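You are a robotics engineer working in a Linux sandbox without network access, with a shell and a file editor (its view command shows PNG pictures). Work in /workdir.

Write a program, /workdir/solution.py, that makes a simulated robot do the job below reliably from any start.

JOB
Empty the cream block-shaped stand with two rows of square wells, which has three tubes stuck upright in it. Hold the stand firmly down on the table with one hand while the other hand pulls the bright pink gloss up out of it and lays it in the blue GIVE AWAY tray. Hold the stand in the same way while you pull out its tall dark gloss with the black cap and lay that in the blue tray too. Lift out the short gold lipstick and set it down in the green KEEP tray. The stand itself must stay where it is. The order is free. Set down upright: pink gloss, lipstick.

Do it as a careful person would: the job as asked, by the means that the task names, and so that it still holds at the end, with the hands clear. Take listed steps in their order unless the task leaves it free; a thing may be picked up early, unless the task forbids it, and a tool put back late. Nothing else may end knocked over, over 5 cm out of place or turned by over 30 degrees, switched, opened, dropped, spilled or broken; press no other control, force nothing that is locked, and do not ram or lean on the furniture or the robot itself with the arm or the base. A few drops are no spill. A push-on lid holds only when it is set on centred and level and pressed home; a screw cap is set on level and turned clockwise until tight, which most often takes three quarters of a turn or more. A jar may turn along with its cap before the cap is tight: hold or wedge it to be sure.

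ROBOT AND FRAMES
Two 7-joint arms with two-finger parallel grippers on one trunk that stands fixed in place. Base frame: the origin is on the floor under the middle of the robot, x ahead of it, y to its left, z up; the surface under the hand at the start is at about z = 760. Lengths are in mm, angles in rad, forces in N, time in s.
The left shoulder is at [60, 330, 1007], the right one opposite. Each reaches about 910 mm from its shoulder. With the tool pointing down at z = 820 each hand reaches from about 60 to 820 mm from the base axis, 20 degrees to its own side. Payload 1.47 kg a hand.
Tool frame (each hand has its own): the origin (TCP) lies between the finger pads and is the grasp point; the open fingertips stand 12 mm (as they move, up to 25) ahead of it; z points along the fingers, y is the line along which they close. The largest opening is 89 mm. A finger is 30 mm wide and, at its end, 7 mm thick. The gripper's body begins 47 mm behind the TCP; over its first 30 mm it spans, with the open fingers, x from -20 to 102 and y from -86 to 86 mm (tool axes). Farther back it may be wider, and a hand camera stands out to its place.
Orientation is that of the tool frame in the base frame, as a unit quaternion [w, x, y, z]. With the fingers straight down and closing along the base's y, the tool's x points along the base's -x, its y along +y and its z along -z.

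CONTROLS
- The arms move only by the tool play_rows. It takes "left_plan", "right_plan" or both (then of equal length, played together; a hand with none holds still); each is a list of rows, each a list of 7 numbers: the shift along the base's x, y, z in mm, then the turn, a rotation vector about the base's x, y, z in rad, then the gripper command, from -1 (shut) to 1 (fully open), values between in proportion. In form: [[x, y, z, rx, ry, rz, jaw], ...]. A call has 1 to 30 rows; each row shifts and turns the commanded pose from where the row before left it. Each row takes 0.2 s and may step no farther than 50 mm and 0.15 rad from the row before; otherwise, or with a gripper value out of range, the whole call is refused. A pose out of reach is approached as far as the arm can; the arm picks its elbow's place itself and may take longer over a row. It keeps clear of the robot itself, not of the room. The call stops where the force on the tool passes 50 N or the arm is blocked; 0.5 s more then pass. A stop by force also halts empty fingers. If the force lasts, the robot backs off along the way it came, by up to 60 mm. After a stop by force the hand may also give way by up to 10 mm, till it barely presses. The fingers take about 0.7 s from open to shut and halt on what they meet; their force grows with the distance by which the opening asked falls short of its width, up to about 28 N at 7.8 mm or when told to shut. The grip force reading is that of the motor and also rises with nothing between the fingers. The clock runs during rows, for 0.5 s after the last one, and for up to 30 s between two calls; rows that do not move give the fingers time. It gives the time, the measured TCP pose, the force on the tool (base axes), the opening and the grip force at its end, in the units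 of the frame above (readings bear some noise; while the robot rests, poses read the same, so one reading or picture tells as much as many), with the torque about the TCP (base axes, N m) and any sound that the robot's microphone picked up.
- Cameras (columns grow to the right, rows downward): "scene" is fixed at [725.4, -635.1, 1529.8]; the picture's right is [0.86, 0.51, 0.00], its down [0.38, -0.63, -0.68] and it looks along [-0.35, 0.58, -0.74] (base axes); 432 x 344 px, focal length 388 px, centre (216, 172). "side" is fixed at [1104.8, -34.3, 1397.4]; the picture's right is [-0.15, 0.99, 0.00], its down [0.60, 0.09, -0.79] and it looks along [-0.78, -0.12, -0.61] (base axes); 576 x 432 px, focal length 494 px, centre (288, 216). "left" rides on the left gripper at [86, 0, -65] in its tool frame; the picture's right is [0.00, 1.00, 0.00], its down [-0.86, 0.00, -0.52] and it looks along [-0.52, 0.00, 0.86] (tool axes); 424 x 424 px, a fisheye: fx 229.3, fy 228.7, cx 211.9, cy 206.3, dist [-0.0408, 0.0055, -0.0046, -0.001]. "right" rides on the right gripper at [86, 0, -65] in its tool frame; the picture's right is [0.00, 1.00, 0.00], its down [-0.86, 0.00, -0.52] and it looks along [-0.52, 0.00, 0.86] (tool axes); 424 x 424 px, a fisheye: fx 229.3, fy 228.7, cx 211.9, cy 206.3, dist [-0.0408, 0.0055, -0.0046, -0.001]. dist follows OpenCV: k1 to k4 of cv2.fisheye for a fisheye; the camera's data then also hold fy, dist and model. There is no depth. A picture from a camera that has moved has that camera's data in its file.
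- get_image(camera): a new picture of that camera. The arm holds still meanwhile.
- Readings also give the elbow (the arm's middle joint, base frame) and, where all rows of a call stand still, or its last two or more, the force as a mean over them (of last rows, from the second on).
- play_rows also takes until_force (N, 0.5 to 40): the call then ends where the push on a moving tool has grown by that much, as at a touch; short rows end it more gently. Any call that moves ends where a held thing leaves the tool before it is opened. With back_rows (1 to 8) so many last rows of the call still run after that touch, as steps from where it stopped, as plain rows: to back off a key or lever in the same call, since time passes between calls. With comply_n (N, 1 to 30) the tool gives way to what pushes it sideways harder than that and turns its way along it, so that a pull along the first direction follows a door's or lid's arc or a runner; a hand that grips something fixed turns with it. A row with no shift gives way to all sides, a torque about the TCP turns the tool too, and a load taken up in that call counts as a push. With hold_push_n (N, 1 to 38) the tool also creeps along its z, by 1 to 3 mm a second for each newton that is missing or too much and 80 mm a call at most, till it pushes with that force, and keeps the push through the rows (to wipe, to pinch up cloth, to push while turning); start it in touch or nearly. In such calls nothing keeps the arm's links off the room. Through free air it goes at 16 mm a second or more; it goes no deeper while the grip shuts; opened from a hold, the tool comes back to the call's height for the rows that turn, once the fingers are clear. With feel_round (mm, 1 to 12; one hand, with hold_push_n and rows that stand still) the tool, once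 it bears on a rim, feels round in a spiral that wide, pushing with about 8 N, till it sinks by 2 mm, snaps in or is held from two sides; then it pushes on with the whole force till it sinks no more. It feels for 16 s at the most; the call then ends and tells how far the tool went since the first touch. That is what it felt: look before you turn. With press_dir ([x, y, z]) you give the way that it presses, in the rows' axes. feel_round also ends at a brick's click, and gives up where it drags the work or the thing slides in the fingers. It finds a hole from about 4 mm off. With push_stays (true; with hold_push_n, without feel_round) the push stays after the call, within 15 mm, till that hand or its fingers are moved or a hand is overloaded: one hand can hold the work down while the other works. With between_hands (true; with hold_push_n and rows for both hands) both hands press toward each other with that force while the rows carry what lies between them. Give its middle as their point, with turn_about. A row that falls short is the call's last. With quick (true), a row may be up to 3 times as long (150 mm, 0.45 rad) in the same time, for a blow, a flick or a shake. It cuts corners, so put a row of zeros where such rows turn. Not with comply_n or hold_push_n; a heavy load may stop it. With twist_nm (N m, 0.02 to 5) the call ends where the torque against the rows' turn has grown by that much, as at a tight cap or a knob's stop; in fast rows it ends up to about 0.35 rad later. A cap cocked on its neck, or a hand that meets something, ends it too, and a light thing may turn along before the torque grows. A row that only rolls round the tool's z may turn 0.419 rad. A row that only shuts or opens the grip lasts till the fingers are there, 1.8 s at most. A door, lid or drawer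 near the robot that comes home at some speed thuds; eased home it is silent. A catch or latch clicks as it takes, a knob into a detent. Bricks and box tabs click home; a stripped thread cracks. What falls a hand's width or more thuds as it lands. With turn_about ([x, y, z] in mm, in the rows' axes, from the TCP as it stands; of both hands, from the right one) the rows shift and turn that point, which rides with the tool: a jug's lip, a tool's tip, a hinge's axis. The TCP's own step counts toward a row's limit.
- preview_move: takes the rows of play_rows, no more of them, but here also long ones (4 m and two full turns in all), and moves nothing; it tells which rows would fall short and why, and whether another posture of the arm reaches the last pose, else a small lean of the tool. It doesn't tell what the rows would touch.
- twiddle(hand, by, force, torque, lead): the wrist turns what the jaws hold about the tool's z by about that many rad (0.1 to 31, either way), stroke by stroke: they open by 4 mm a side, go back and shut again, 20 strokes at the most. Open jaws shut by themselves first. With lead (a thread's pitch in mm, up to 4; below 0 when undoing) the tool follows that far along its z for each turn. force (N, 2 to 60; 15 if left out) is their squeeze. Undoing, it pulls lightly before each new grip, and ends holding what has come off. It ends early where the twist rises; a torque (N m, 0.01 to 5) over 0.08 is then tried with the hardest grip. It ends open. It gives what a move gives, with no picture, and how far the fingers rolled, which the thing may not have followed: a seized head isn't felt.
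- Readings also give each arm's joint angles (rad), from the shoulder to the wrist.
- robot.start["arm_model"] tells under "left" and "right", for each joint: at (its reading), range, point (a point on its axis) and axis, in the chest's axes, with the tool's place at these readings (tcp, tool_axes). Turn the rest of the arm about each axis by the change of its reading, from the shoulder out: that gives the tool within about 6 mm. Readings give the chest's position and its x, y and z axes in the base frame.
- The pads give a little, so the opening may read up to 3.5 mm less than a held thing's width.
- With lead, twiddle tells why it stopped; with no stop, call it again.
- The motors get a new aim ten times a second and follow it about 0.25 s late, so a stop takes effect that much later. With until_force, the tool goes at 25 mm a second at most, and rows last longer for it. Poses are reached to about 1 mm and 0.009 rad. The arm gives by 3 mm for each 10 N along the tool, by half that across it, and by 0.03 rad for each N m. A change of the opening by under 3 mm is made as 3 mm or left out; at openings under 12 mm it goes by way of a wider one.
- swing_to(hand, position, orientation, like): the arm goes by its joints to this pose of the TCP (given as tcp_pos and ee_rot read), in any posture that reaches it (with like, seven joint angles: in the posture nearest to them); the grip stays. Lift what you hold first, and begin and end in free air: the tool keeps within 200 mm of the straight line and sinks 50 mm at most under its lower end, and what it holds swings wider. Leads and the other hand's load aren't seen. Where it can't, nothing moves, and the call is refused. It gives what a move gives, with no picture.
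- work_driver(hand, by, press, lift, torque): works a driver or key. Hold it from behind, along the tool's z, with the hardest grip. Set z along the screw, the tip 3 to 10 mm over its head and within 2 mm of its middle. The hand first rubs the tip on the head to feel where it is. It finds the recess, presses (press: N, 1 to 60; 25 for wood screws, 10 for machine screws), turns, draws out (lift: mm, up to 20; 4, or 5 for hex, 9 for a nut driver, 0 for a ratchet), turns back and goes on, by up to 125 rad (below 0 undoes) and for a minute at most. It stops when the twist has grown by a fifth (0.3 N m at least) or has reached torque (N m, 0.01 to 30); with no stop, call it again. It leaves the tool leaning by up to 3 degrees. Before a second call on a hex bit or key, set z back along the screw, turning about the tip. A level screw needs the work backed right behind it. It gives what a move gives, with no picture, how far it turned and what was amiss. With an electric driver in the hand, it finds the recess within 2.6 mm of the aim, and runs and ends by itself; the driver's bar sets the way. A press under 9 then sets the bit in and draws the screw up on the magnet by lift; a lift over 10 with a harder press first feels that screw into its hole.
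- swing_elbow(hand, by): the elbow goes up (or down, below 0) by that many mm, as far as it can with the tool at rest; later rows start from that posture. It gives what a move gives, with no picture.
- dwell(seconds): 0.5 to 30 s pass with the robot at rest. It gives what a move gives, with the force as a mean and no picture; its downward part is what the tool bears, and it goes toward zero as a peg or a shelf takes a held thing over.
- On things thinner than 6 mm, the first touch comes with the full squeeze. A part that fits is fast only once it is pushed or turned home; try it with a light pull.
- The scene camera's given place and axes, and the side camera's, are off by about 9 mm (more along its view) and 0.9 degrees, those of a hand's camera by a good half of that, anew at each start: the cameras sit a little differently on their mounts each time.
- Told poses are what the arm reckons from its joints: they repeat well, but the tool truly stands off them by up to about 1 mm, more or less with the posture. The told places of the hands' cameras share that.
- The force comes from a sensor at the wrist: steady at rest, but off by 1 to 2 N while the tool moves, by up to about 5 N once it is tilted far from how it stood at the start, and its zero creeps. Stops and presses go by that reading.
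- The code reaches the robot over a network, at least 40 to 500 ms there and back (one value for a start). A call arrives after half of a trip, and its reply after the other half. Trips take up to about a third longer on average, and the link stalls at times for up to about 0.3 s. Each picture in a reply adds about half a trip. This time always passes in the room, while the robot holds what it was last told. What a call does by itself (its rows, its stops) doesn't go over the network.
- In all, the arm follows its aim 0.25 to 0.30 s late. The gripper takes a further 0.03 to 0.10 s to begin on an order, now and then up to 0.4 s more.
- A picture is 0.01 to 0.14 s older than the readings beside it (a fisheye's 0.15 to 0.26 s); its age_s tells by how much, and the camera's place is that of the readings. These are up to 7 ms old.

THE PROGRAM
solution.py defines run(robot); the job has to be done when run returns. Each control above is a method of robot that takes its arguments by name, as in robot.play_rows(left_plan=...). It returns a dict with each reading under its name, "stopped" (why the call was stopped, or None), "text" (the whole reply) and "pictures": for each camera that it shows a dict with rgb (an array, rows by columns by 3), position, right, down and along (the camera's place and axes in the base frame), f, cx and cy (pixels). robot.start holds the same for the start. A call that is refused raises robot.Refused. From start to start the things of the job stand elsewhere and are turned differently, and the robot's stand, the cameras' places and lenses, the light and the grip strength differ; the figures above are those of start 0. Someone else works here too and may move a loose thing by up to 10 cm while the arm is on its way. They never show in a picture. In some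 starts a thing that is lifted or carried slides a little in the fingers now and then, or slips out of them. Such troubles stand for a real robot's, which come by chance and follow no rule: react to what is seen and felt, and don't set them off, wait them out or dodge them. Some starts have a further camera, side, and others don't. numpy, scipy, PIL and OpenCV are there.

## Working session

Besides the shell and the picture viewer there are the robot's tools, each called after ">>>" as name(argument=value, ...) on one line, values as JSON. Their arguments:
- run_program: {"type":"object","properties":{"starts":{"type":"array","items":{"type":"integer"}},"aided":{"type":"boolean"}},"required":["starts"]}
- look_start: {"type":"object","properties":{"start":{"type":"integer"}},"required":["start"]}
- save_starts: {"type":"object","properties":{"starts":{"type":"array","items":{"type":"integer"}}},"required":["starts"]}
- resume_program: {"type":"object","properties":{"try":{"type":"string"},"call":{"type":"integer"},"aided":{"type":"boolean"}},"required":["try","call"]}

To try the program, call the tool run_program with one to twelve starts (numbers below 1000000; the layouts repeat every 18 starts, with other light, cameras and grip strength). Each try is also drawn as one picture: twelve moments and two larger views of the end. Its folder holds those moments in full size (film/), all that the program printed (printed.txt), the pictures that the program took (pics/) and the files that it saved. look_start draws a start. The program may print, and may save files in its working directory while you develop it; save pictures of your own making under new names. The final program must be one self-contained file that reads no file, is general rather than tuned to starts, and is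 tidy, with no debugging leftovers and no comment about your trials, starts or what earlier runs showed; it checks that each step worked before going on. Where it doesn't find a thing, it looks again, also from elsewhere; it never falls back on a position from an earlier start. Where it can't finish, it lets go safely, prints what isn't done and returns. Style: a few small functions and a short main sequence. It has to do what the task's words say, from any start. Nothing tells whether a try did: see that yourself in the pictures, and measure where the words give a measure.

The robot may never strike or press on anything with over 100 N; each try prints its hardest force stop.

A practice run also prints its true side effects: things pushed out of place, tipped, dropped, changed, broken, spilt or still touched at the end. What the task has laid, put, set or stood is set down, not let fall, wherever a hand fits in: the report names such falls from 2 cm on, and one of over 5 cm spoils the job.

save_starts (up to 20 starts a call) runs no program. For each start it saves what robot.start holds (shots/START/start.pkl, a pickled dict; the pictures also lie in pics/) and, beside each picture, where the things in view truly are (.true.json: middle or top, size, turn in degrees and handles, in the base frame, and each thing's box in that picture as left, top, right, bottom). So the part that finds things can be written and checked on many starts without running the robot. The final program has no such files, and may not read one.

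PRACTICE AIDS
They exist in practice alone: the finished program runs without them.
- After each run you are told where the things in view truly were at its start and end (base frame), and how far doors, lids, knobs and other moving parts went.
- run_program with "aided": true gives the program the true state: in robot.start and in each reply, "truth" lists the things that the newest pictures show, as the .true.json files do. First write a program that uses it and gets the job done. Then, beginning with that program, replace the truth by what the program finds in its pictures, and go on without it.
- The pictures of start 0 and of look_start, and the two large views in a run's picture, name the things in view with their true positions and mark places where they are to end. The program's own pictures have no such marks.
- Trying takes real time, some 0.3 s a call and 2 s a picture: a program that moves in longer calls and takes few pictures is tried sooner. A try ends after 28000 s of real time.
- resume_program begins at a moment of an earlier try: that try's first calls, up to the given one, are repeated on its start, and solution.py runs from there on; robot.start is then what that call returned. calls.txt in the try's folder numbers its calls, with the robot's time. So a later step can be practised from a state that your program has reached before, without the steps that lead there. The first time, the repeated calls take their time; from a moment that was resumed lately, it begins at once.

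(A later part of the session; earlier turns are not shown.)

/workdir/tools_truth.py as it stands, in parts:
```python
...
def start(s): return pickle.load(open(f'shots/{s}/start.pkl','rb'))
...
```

View /workdir/v/m_scene0.png

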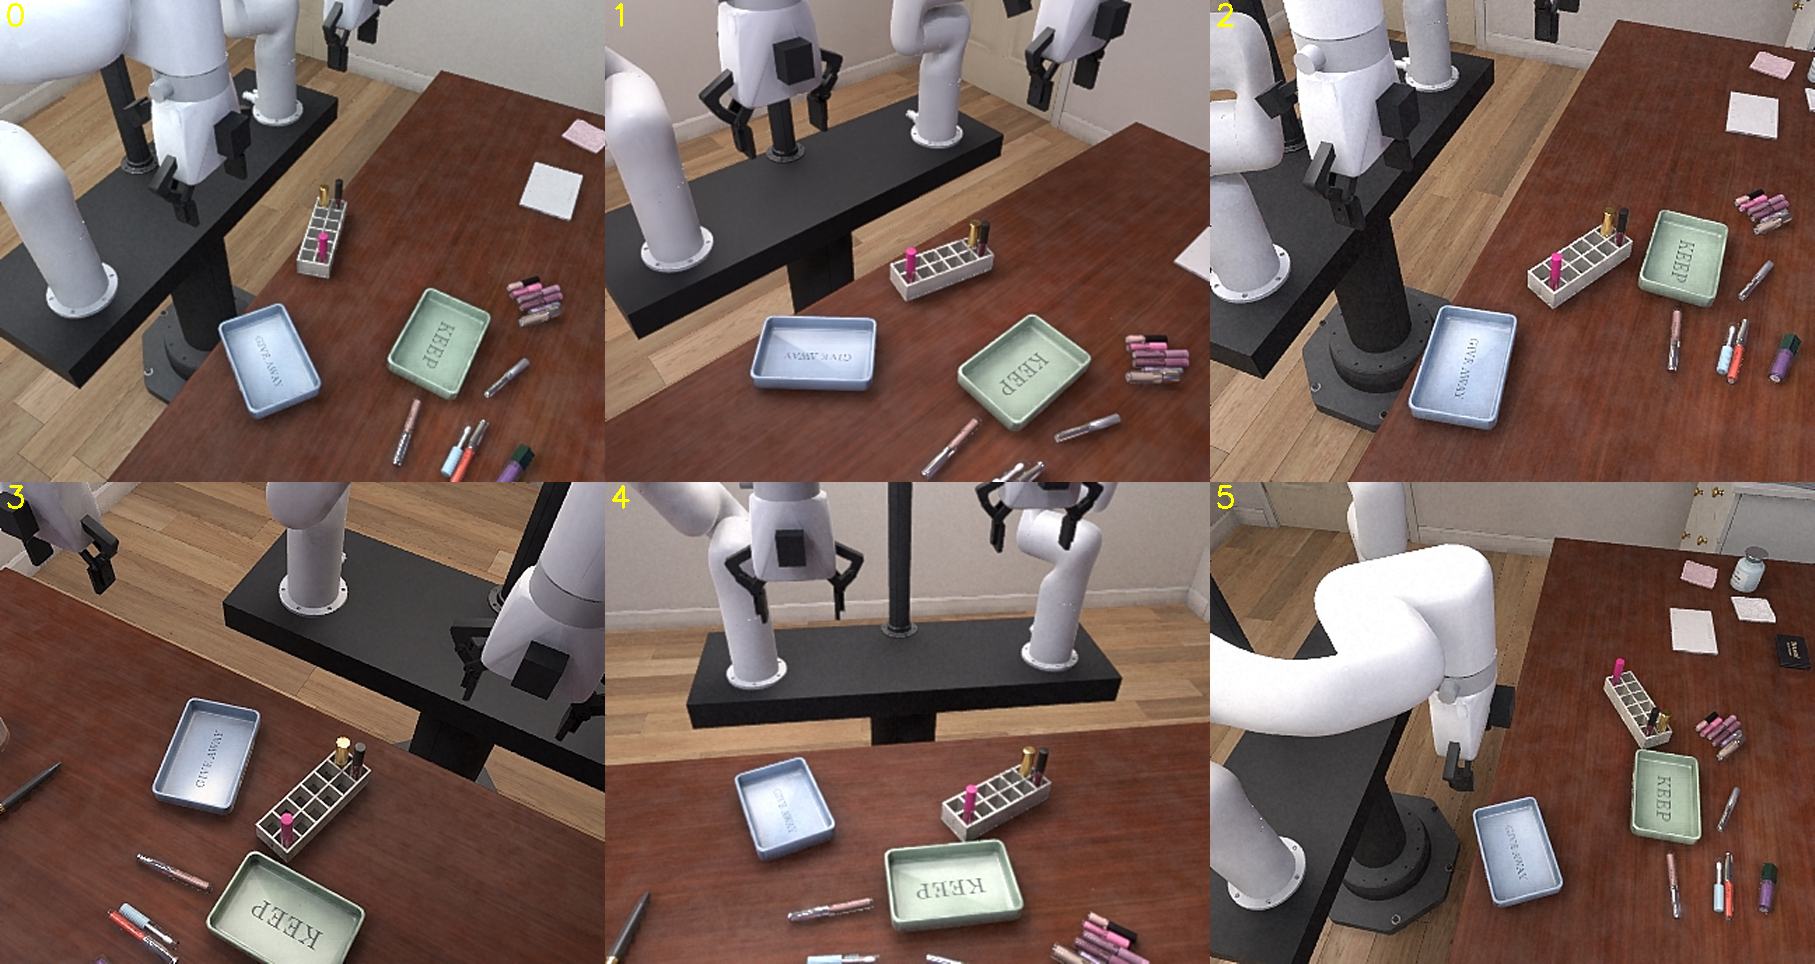

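View /workdir/v/m_scene1.png

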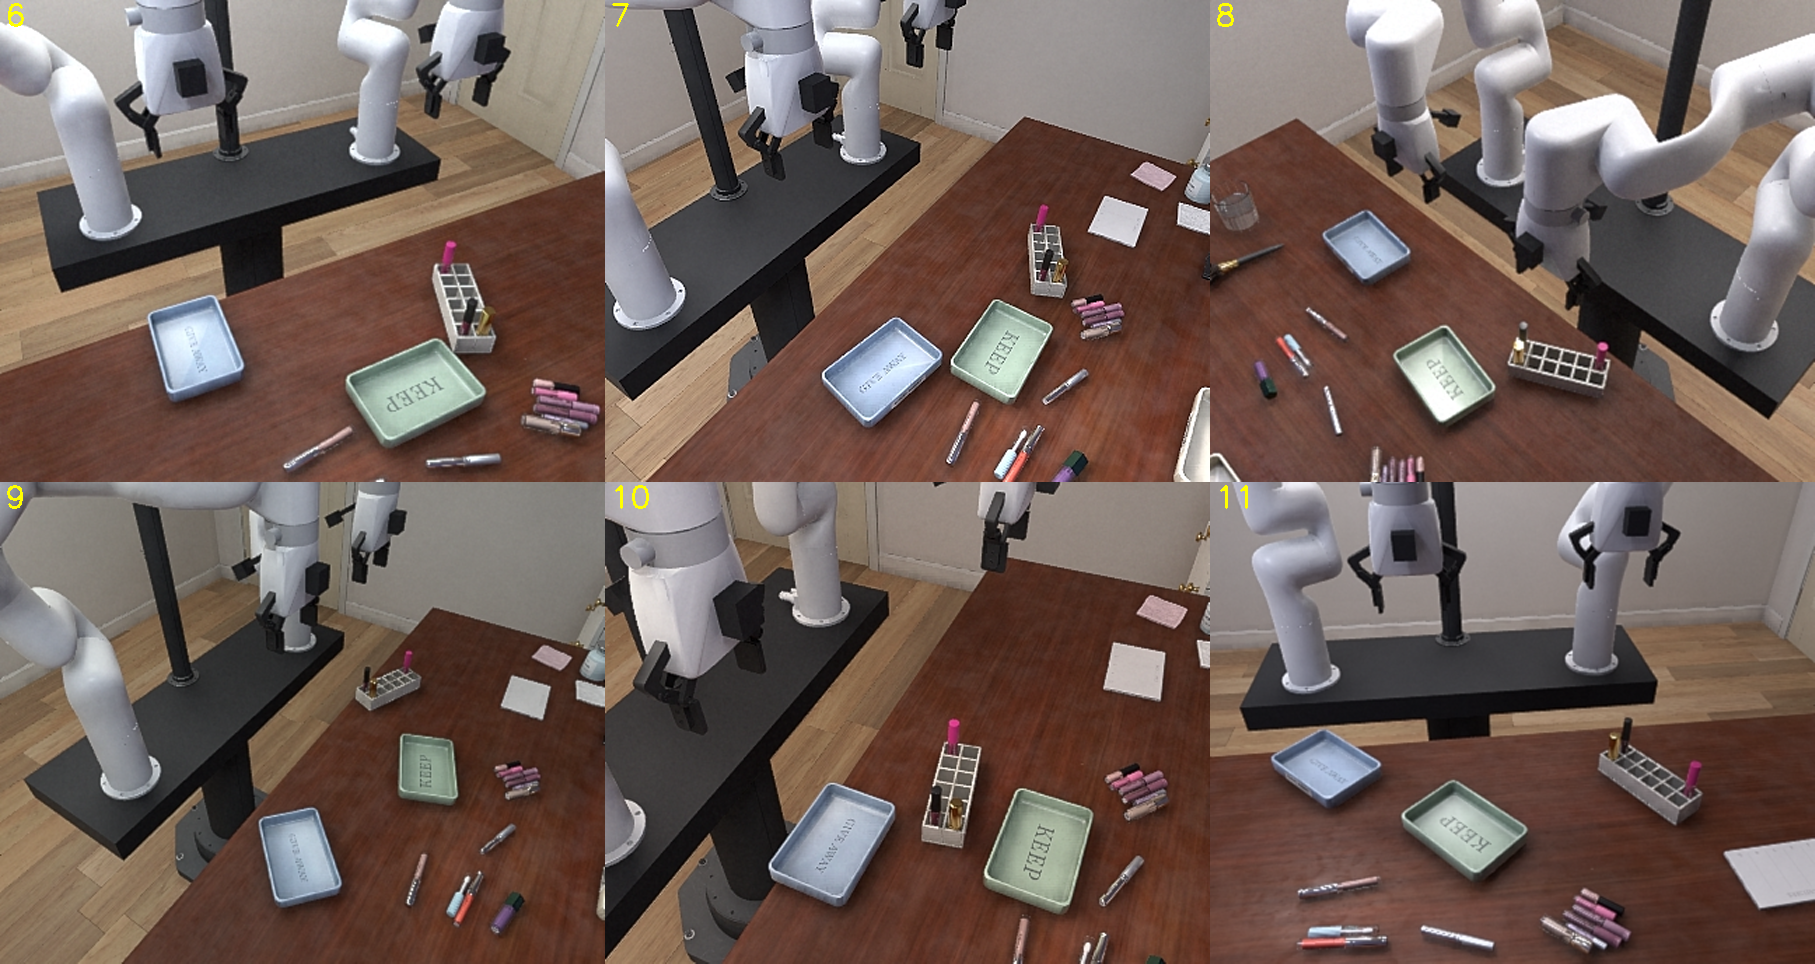

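View /workdir/v/m_scene2.png

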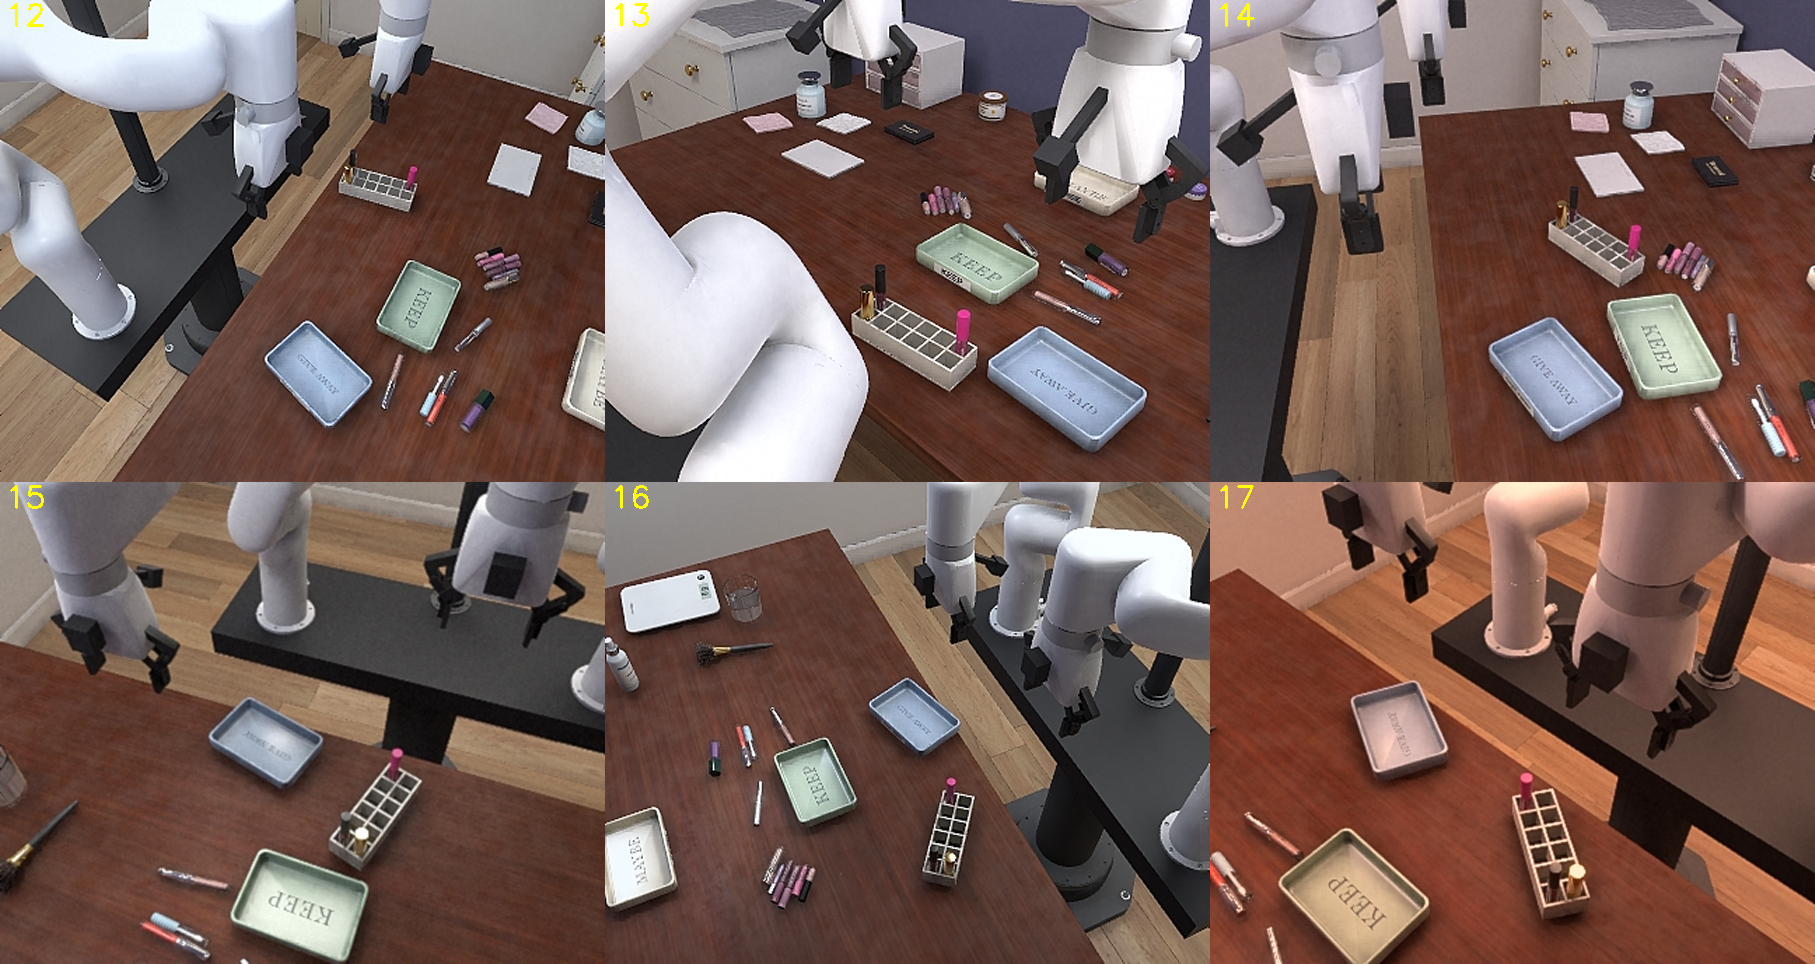

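View /workdir/v/m_left2.png

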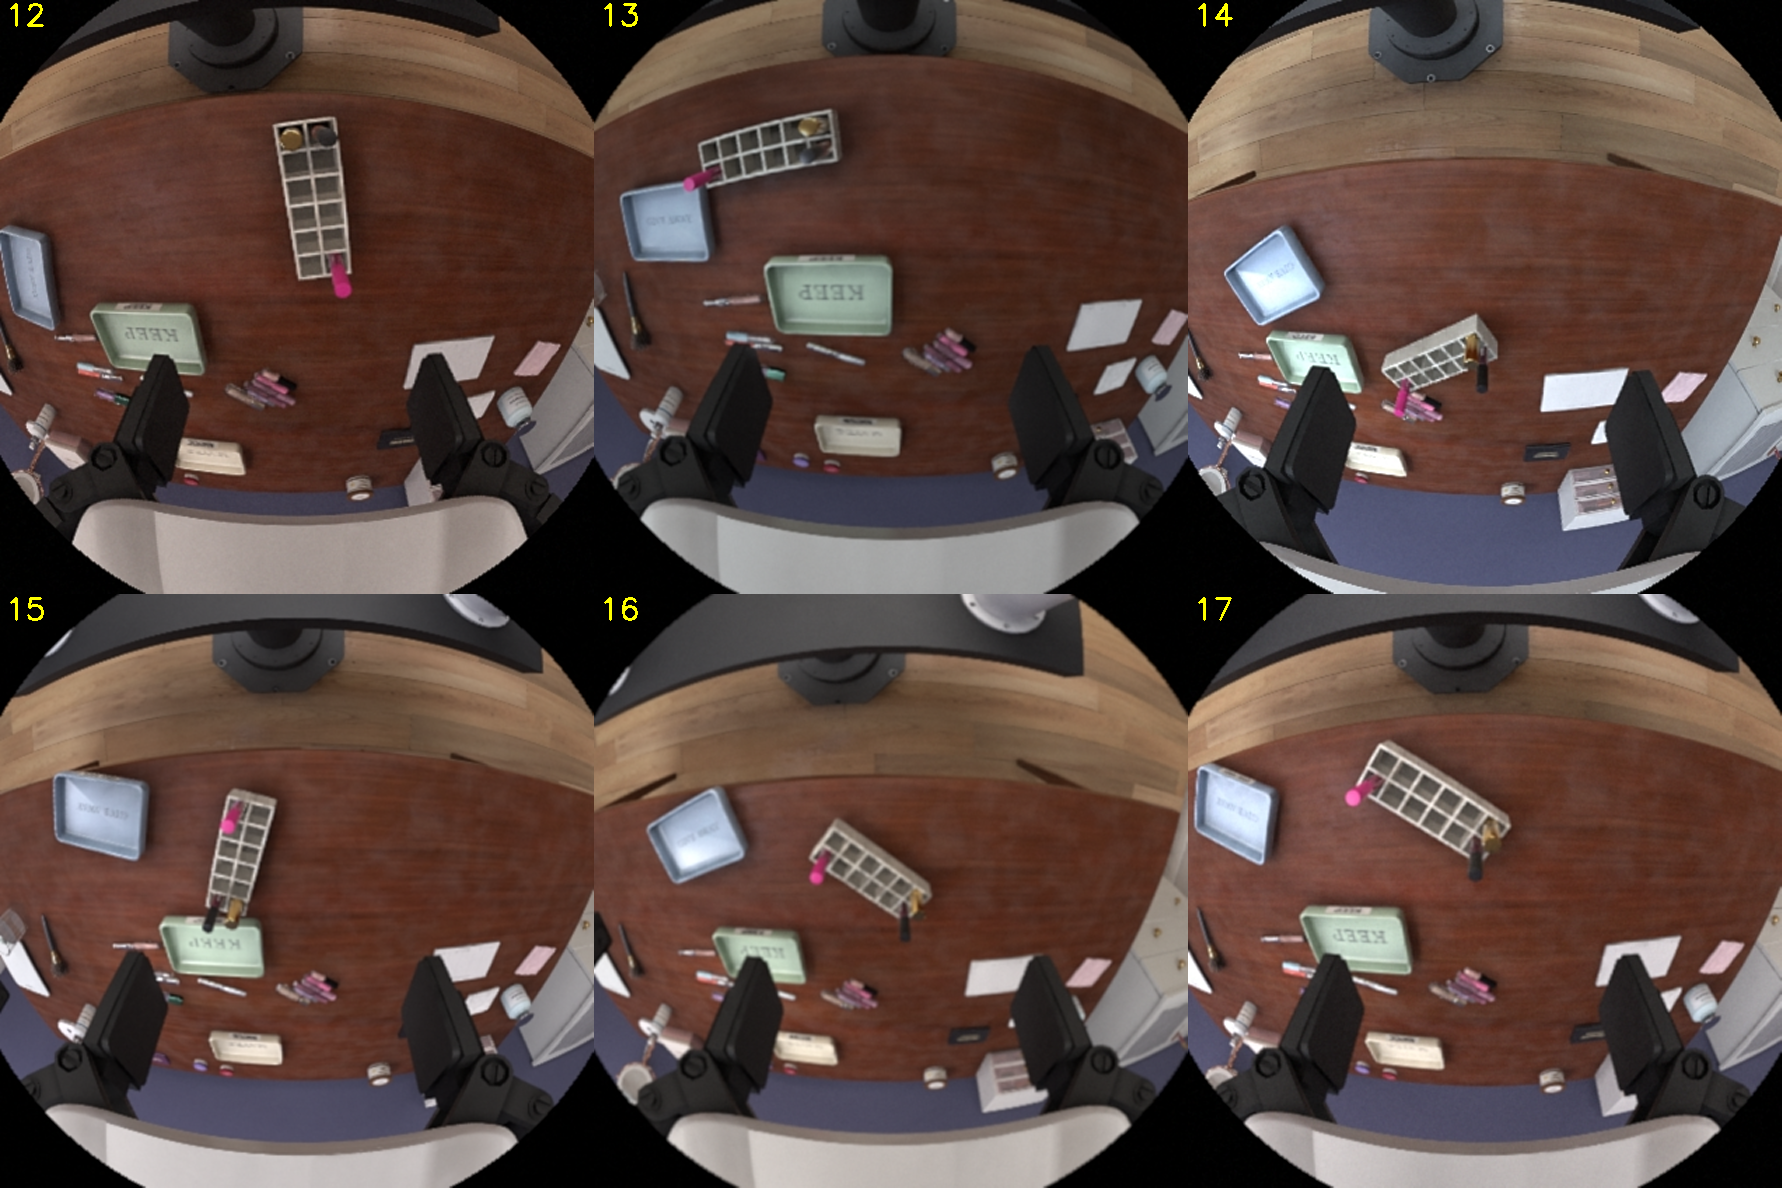

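View /workdir/v/m_side0.png

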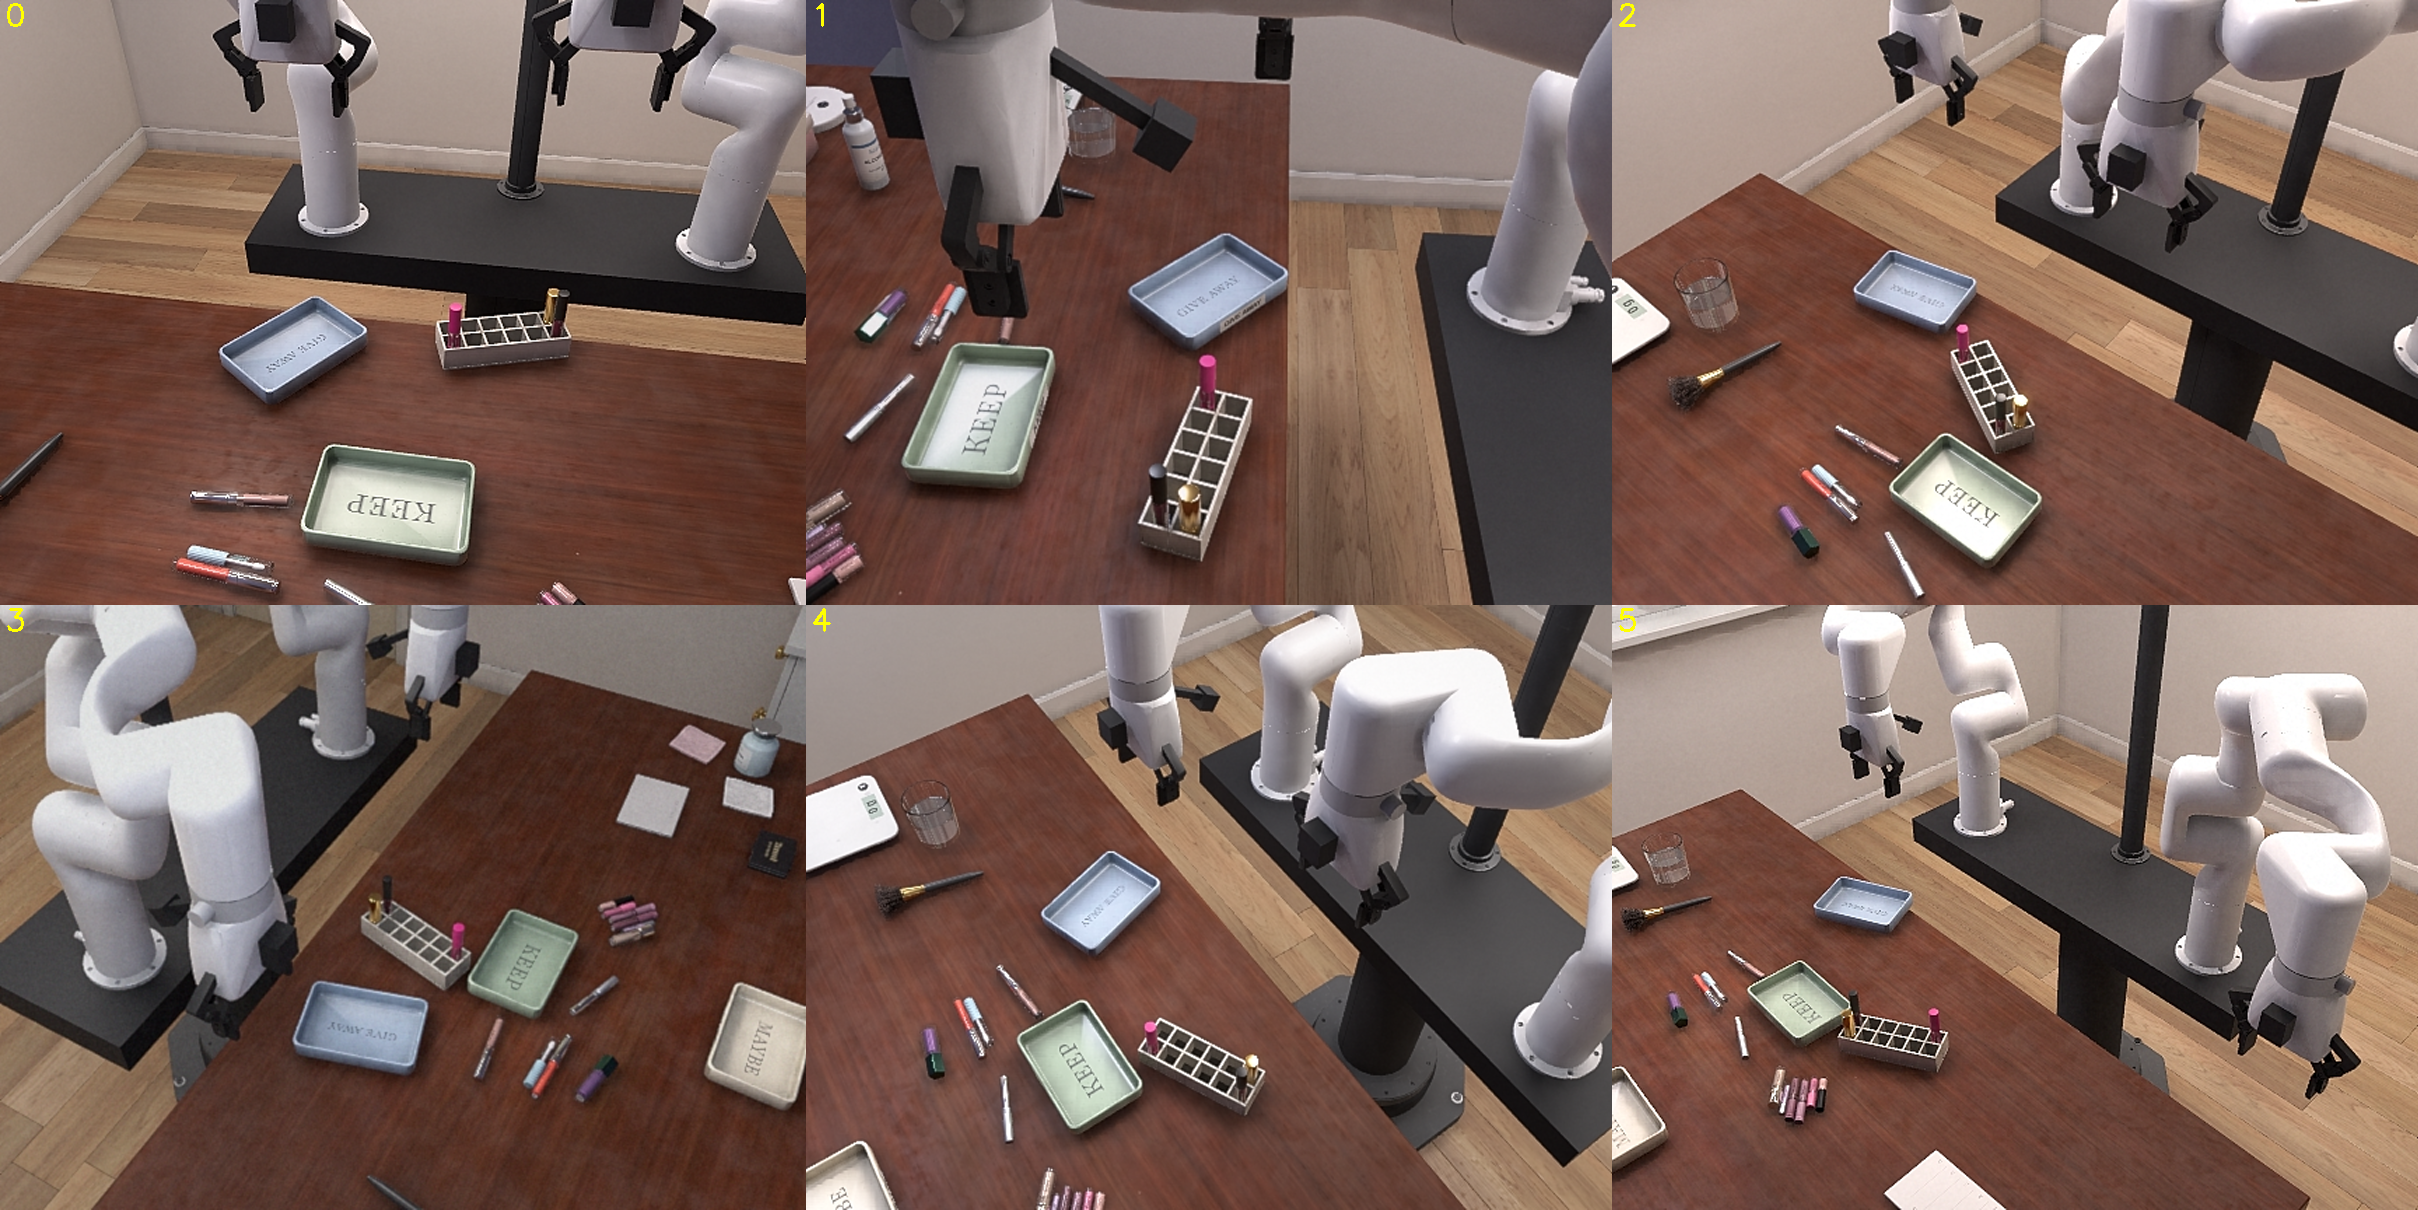

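```bash
cd /workdir; mkdir -p dev; cat > dev/lib0.py <<'E'
import numpy as np, pickle, time
from scipy.spatial.transform import Rotation as Rot
np.set_printoptions(precision=2, suppress=True, linewidth=160)
def Rq(q): return Rot.from_quat([q[1],q[2],q[3],q[0]]).as_matrix()
def Rz(a): return Rot.from_rotvec([0,0,a]).as_matrix()
DOWN=np.diag([-1.,1,-1])
def tool(yaw,az=0,lean=0):
    "tool down turned by yaw; then wrist leans toward azimuth az"
    return Rot.from_rotvec(lean*np.array([-np.sin(az),np.cos(az),0])).as_matrix()@Rz(yaw)@DOWN
class B:
    def __init__(s,robot):
        s.r=robot; s.last=robot.start; s.jaw={'left':1.,'right':1.}; s.log=[]
    def pose(s,h): return np.array(s.last[h+'_tcp_pos']),Rq(s.last[h+'_ee_rot'])
    def rows(s,h,p,R=None,jaw=None,step=40,turn=.13):
        p0,R0=s.pose(h)
        if jaw is not None: s.jaw[h]=jaw
        d=np.array(p)-p0; w=np.zeros(3) if R is None else Rot.from_matrix(R@R0.T).as_rotvec()
        n=int(max(1,np.ceil(np.linalg.norm(d)/step),np.ceil(np.linalg.norm(w)/turn)))
        return [[*map(float,d/n),*map(float,w/n),s.jaw[h]]]*n
    def play(s,h,rows,tag='',**k):
        for i in range(0,len(rows),30):
            s.last=s.r.play_rows(**{h+'_plan':rows[i:i+30]},**k)
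            if s.last['stopped']: break
        s.show(tag); return s.last
    def go(s,h,p,R=None,jaw=None,step=40,tag='',**k): return s.play(h,s.rows(h,p,R,jaw,step),tag,**k)
    def shift(s,h,d,n=1,jaw=None,tag='',**k):
        if jaw is not None: s.jaw[h]=jaw
        return s.play(h,[[*[float(x)/n for x in d],0,0,0,s.jaw[h]]]*n,tag,**k)
    def show(s,tag):
        l=s.last
        print(tag,'t',l['clock'],'stop',l['stopped'])
        for h in ('left','right'):
            if h+'_tcp_pos' in l: print('   ',h[0],l[h+'_tcp_pos'],'F',l[h+'_force'],'M',l[h+'_moment'],'w',l[h+'_gripper_width'],l[h+'_grasp_force'],'q',l[h+'_joint angles'])
    def pic(s,c):
        r=s.r.get_image(camera=c); s.log.append(r); return r
def thing(r,name):
    for t in r['truth']:
        if t['name']==name and 'centre' in t: return t
E
cat > dev/e1.py <<'E'
def run(robot):
    b=B(robot)
    print([k for k in robot.start], [m for m in dir(robot) if not m.startswith('_')])
    print(robot.start['truth'])
    c=np.array([388.,-16,796]); yaw=np.radians(-73); S=Rz(yaw)
    r=b.go('right',[400,-350,1050]); print(r['text']); print(list(r), list(r['pictures']))
    r=b.go('left',[430,-16,930],tool(0),tag='look'); r=b.pic('left'); print(r['text'], list(r))
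    r=b.go('left',[430,-16,890],tool(0),tag='look'); b.pic('left')
    print(robot.preview_move(left_plan=[[0,0,0,0,0,1.5,1],[0,0,0,0,0,1.5,1]])['text'])
    print(robot.preview_move(left_plan=[[0,0,0,0,0,-1.5,1],[0,0,0,0,0,-1.5,1]]))
    print(robot.preview_move(left_plan=[[0,-100,100,0,0,0,1],[0,-100,0,0,0,0,1],[0,-50,0,0,0,0,1],[0,-50,0,0,0,0,1]]))
    # press on the stand, leaning to the left and forward
    R=tool(np.radians(-120),np.radians(60),np.radians(40))
    tip=c
    p=tip-R[:,2]*25
    b.go('left',p+[0,0,100],R,jaw=-1,tag='above')
    b.pic('side');b.pic('scene')
    b.go('left',p+[0,0,30],R,tag='near')
    r=b.shift('left',[0,0,-45],15,until_force=5,tag='touch'); print(r['text'])
    r=b.shift('left',[0,0,0],5,hold_push_n=25,press_dir=[0,0,-1],push_stays=True,tag='press'); print(r['text'])
    b.pic('side');b.pic('left')
    pk=c+S@[70,14,0]
    R=tool(np.radians(17),0,0)
    b.go('right',[pk[0],pk[1]-100,950],R,jaw=0,tag='r')
    r=b.go('right',[pk[0],pk[1],900],R,tag='r above'); print(r['text'])
    b.pic('side');b.pic('right')
    r=b.go('right',[pk[0],pk[1],828],R,step=10,tag='r down'); print(r['text'])
    b.pic('side');b.pic('right');b.pic('scene')
    pickle.dump(b.log,open('log.pkl','wb'))
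E
cat dev/lib0.py dev/e1.py > solution.py
```

```text
(no output)
```

>>> run_program(starts=[0], aided=true)

```text
start 0: the program ran to its end; ended at 21 s after 24 calls; force stops 0; side effects: none; picture: runs/002_start0/film.png
truly, at the start (base frame, mm): lipstick stand middle [388.0, -16.0, 778.0], turned -73.0 degrees; fuchsia lip gloss middle [422.0, -79.0, 794.0], turned -28.0 degrees; give away tray top [443.0, -289.0, 764.0], turned -36.0 degrees; berry lip gloss middle [381.0, 55.0, 796.0], turned -103.0 degrees; keep tray top [665.0, -120.0, 764.0], turned -90.0 degrees; berry lip gloss wand middle [381.0, 55.0, 815.0], turned -103.0 degrees; scarlet lipstick cap middle [354.0, 47.0, 817.0], turned -93.0 degrees; fuchsia lip gloss wand middle [422.0, -79.0, 812.0], turned -28.0 degrees; give away tray middle [443.0, -289.0, 774.0], turned -36.0 degrees; nude lip gloss middle [679.0, -265.0, 767.0], turned -174.0 degrees
truly, at the end (base frame, mm): lipstick stand middle [388.0, -16.0, 778.0], turned -73.0 degrees; fuchsia lip gloss middle [422.0, -79.0, 794.0], turned -28.0 degrees; give away tray top [443.0, -289.0, 764.0], turned -36.0 degrees; berry lip gloss middle [381.0, 55.0, 796.0], turned -103.0 degrees; scarlet lipstick middle [354.0, 47.0, 779.0], turned -93.0 degrees; keep tray top [665.0, -120.0, 764.0], turned -90.0 degrees; fuchsia lip gloss wand middle [422.0, -79.0, 812.0], turned -28.0 degrees; berry lip gloss wand middle [381.0, 55.0, 815.0], turned -103.0 degrees; scarlet lipstick cap middle [354.0, 47.0, 817.0], turned -93.0 degrees; give away tray middle [443.0, -289.0, 774.0], turned -36.0 degrees; keep tray middle [665.0, -120.0, 774.0], turned -90.0 degrees; nude lip gloss middle [679.0, -265.0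, 767.0], turned -174.0 degrees; peach mini lip gloss middle [740.0, 63.0, 767.0], turned -39.0 degrees; pink mini lip gloss middle [751.0, 53.0, 766.0], turned -39.0 degrees; nude lip gloss wand middle [681.0, -284.0, 767.0], turned -174.0 degrees; slim cherry lipstick middle [770.0, -146.0, 766.0], turned -22.0 degrees
0, 0.0, 1.0]]
r t 16.2 stop None
    l [402.2, -8.6, 873.9] F [0.2, -0.1, 0.1] M [0.03, 0.02, -0.02] w 0.0 23.2 q [-0.705, 2.054, 1.904, 2.269, -1.613, 1.616, -3.06]
    r [422.1, -178.8, 950.1] F [0.2, -0.2, 0.1] M [0.04, 0.01, 0.01] w 44.1 0.1 q [1.656, -0.585, -1.103, 2.306, -0.565, 1.196, -2.574]
r above t 17.5 stop None
    l [402.1, -8.7, 874.0] F [-0.3, -0.4, 0.4] M [0.1, -0.06, 0.01] w 0.0 22.7 q [-0.705, 2.053, 1.904, 2.269, -1.613, 1.616, -3.06]
    r [422.0, -79.4, 900.0] F [0.4, -0.1, -0.2] M [0.03, 0.03, 0.0] w 44.1 0.1 q [2.176, -0.316, -1.513, 2.244, -0.384, 0.955, -2.539]
clock: 17.5
left_tcp_pos: [402.1, -8.7, 874.0]
left_ee_rot: [0.129, 0.619, 0.741, -0.224]
left_force: [-0.3, -0.4, 0.4]
left_still pressing with: 25
left_moment: [0.1, -0.06, 0.01]
left_gripper_width: 0.0
left_grasp_force: 22.7
left_joint angles: [-0.705, 2.053, 1.904, 2.269, -1.613, 1.616, -3.06]
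left_elbow: [296.1, 465.0, 885.9]
right_tcp_pos: [422.0, -79.4, 900.0]
right_ee_rot: [-0.002, -0.147, 0.989, 0.002]
right_force: [0.4, -0.1, -0.2]
right_moment: [0.03, 0.03, 0.0]
right_gripper_width: 44.1
right_grasp_force: 0.1
right_joint angles: [2.176, -0.316, -1.513, 2.244, -0.384, 0.955, -2.539]
right_elbow: [153.0, -373.0, 1285.9]
right joints allow a turn about the tool's z of: [5.76, -0.873]
chest position: [0.1, 0.0, 1007.0]
chest axes: [[1.0, 0.0, -0.0001], [0.0, 1.0, 0.0001], [0.0001, -0.0001, 1.0]]
r down t 20.1 stop None
    l [403.7, -6.4, 862.3] F [3.5, 7.2, -21.6] M [0.02, 0.07, 0.1] w 0.0 22.4 q [-0.714, 2.061, 1.881, 2.264, -1.623, 1.618, -3.063]
    r [425.2, -75.5, 836.3] F [-3.9, -7.2, 21.8] M [1.7, 0.22, 0.34] w 45.6 4.7 q [2.445, -0.375, -1.84, 2.327, -0.49, 0.733, -2.496]
clock: 20.1
left_tcp_pos: [403.7, -6.4, 862.3]
left_ee_rot: [0.121, 0.617, 0.745, -0.222]
left_force: [3.5, 7.2, -21.6]
left_still pressing with: 25
left_moment: [0.02, 0.07, 0.1]
left_gripper_width: 0.0
left_grasp_force: 22.4
left_joint angles: [-0.714, 2.061, 1.881, 2.264, -1.623, 1.618, -3.063]
left_elbow: [294.1, 466.1, 883.0]
right_tcp_pos: [425.2, -75.5, 836.3]
right_ee_rot: [0.008, -0.151, 0.988, 0.026]
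right_force: [-3.9, -7.2, 21.8]
right_moment: [1.7, 0.22, 0.34]
right_gripper_width: 45.6
right_grasp_force: 4.7
right_joint angles: [2.445, -0.375, -1.84, 2.327, -0.49, 0.733, -2.496]
right_elbow: [184.9, -368.0, 1275.2]
right joints allow a turn about the tool's z of: [5.76, -0.873]
chest position: [0.1, 0.1, 1007.0]
chest axes: [[1.0, 0.0, 0.0], [0.0, 1.0, 0.0], [0.0, 0.0, 1.0]]
```

```bash
cd /workdir/runs/002_start0; ls . pics; cut -c1-420 printed.txt | sed -n '1p;3,200p' | grep -v -E '^(chest|left_|right_|clock)' | head -90; cat calls.txt | cut -c1-150
```

```text
.:
calls.txt
film
film.png
log.pkl
pics
printed.txt
solution.py

pics:
000_left.json
000_left.png
000_right.json
000_right.png
000_scene.json
000_scene.png
000_side.json
000_side.png
003_left.json
003_left.png
005_left.json
005_left.png
011_side.json
011_side.png
012_scene.json
012_scene.png
016_side.json
016_side.png
017_left.json
017_left.png
021_side.json
021_side.png
022_right.json
022_right.png
024_side.json
024_side.png
025_right.json
025_right.png
026_scene.json
026_scene.png
['stopped', 'text', 'clock', 'left_tcp_pos', 'left_ee_rot', 'left_force', 'left_moment', 'left_gripper_width', 'left_grasp_force', 'left_joint angles', 'left_elbow', 'right_tcp_pos', 'right_ee_rot', 'right_force', 'right_moment', 'right_gripper_width', 'right_grasp_force', 'right_joint angles', 'right_elbow', 'chest position', 'chest axes', 'truth', 'pictures', 'arm_model'] ['Refused', 'start']
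 t 1.2 stop None
    l [386.8, 63.2, 1125.3] F [-0.5, 0.3, 0.3] M [-0.05, -0.07, 0.0] w 88.8 0.1 q [0.602, -0.175, 0.073, 1.775, 0.012, 1.539, -2.468]
    r [400.1, -350.2, 1050.4] F [0.1, 0.2, 0.1] M [-0.04, 0.0, 0.02] w 88.8 0.1 q [1.203, -0.874, -0.841, 2.203, -0.607, 1.606, -2.587]
right joints allow a turn about the tool's z of: [6.283, -1.222]
['stopped', 'text', 'clock', 'left_tcp_pos', 'left_ee_rot', 'left_force', 'left_moment', 'left_gripper_width', 'left_grasp_force', 'left_joint angles', 'left_elbow', 'right_tcp_pos', 'right_ee_rot', 'right_force', 'right_moment', 'right_gripper_width', 'right_grasp_force', 'right_joint angles', 'right_elbow', "right joints allow a turn about the tool's z of", 'chest position', 'chest axes', 'truth', 'pictures'] []
look t 3.1 stop None
    l [429.6, -16.8, 931.0] F [-0.3, -0.2, 0.9] M [0.02, -0.04, 0.0] w 88.8 0.1 q [0.63, 0.157, 0.129, 1.957, -0.024, 1.028, -2.37]
    r [400.0, -350.1, 1050.3] F [-0.1, 0.1, 0.0] M [-0.02, -0.02, 0.02] w 88.8 0.0 q [1.203, -0.874, -0.84, 2.203, -0.609, 1.604, -2.583]
taken ['stopped', 'text', 'taken', 'truth', 'pictures']
look t 4.3 stop None
    l [430.6, -15.6, 889.7] F [-0.2, 0.3, 0.3] M [-0.05, -0.03, 0.0] w 88.8 0.0 q [0.625, 0.208, 0.133, 2.018, -0.035, 0.918, -2.367]
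    r [400.1, -350.1, 1050.2] F [0.0, 0.2, 0.1] M [-0.03, -0.02, 0.02] w 88.8 0.0 q [1.203, -0.874, -0.84, 2.203, -0.607, 1.604, -2.583]
every row is in reach
{'stopped': None, 'text': 'left hand would fall short: row 2 (row 2: joint 7 at its end (1 is at the shoulder); short by 0.0 mm and 1.501 rad; another posture of the arm reaches the last pose)', 'left hand would fall short': 'row 2 (row 2: joint 7 at its end (1 is at the shoulder); short by 0.0 mm and 1.501 rad; another posture of the arm reaches the last pose)', 'truth': [{'name': 'lipstick stand', 'centre': [388.0,
{'stopped': None, 'text': 'left hand would fall short: row 3, 4 (row 3: the arm is stretched; short by 21.0 mm and 0.0 rad; no clear posture reaches the last pose from here; it does with the tool turned by [-0.524, 0.0, 0.0] rad about the base axes)', 'left hand would fall short': 'row 3, 4 (row 3: the arm is stretched; short by 21.0 mm and 0.0 rad; no clear posture reaches the last pose from here; it does with the t
above t 9.5 stop None
    l [406.3, -6.1, 906.9] F [-0.4, 0.3, 0.0] M [-0.02, -0.07, 0.02] w 0.0 22.6 q [-0.642, 2.058, 2.018, 2.234, -1.571, 1.688, -3.065]
    r [400.2, -350.3, 1050.2] F [-0.1, 0.1, 0.0] M [-0.01, -0.01, 0.0] w 88.8 0.1 q [1.201, -0.874, -0.84, 2.203, -0.609, 1.604, -2.585]
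near t 10.7 stop None
    l [405.5, -6.7, 906.9] F [0.0, 0.0, 0.2] M [0.03, 0.0, -0.01] w 0.0 23.0 q [-0.639, 2.053, 2.018, 2.236, -1.571, 1.688, -3.06]
    r [400.2, -350.1, 1050.2] F [-0.1, 0.0, -0.1] M [-0.01, -0.01, 0.01] w 88.8 0.1 q [1.203, -0.874, -0.84, 2.203, -0.607, 1.604, -2.585]
touch t 12.9 stop None
    l [403.8, -7.8, 886.6] F [-0.2, -0.2, 0.1] M [0.04, -0.03, 0.0] w 0.0 23.1 q [-0.681, 2.065, 1.95, 2.258, -1.602, 1.648, -3.065]
    r [400.2, -350.1, 1050.2] F [0.0, 0.0, 0.0] M [0.01, 0.0, 0.0] w 88.8 0.1 q [1.203, -0.874, -0.84, 2.203, -0.607, 1.604, -2.585]
left hand out of reach, approached as far as the arm can: row 8 (row 8: joint 2, 7 at its end (1 is at the shoulder); short by 5.0 mm and 0.017 rad)
left joints allow a turn about the tool's z of: [0.0, -6.109]
press t 14.2 stop None
    l [402.3, -8.6, 873.9] F [-0.1, 0.0, 0.5] M [0.05, -0.02, 0.0] w 0.0 22.7 q [-0.698, 2.075, 1.915, 2.269, -1.623, 1.635, -3.061]
    r [400.2, -350.2, 1050.2] F [-0.1, 0.0, 0.1] M [0.0, -0.02, 0.01] w 88.8 0.1 q [1.203, -0.874, -0.84, 2.203, -0.607, 1.604, -2.585]
left hand out of reach, approached as far as the arm can: row 3 (row 3: joint 2, 7 at its end (1 is at the shoulder); short by 0.0 mm and 0.0 rad)
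left joints allow a turn about the tool's z of: [0.0, -6.109]
r t 16.2 stop None
    l [402.2, -8.6, 873.9] F [0.2, -0.1, 0.1] M [0.03, 0.02, -0.02] w 0.0 23.2 q [-0.705, 2.054, 1.904, 2.269, -1.613, 1.616, -3.06]
    r [422.1, -178.8, 950.1] F [0.2, -0.2, 0.1] M [0.04, 0.01, 0.01] w 44.1 0.1 q [1.656, -0.585, -1.103, 2.306, -0.565, 1.196, -2.574]
r above t 17.5 stop None
    l [402.1, -8.7, 874.0] F [-0.3, -0.4, 0.4] M [0.1, -0.06, 0.01] w 0.0 22.7 q [-0.705, 2.053, 1.904, 2.269, -1.613, 1.616, -3.06]
    r [422.0, -79.4, 900.0] F [0.4, -0.1, -0.2] M [0.03, 0.03, 0.0] w 44.1 0.1 q [2.176, -0.316, -1.513, 2.244, -0.384, 0.955, -2.539]
right joints allow a turn about the tool's z of: [5.76, -0.873]
r down t 20.1 stop None
    l [403.7, -6.4, 862.3] F [3.5, 7.2, -21.6] M [0.02, 0.07, 0.1] w 0.0 22.4 q [-0.714, 2.061, 1.881, 2.264, -1.623, 1.618, -3.063]
    r [425.2, -75.5, 836.3] F [-3.9, -7.2, 21.8] M [1.7, 0.22, 0.34] w 45.6 4.7 q [2.445, -0.375, -1.84, 2.327, -0.49, 0.733, -2.496]
right joints allow a turn about the tool's z of: [5.76, -0.873]
1 1.2 s play_rows
2 3.1 s play_rows
3 3.2 s get_image
4 4.3 s play_rows
5 4.4 s get_image
6 4.6 s preview_move
7 4.7 s preview_move
8 4.8 s preview_move
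9 9.5 s play_rows
10 9.6 s get_image
11 9.8 s get_image
12 10.7 s play_rows
13 12.9 s play_rows
14 14.2 s play_rows
15 14.3 s get_image
16 14.5 s get_image
17 16.2 s play_rows
18 17.5 s play_rows
19 17.6 s get_image
20 17.8 s get_image
21 20.1 s play_rows
22 20.2 s get_image
23 20.4 s get_image
24 20.6 s get_image
```

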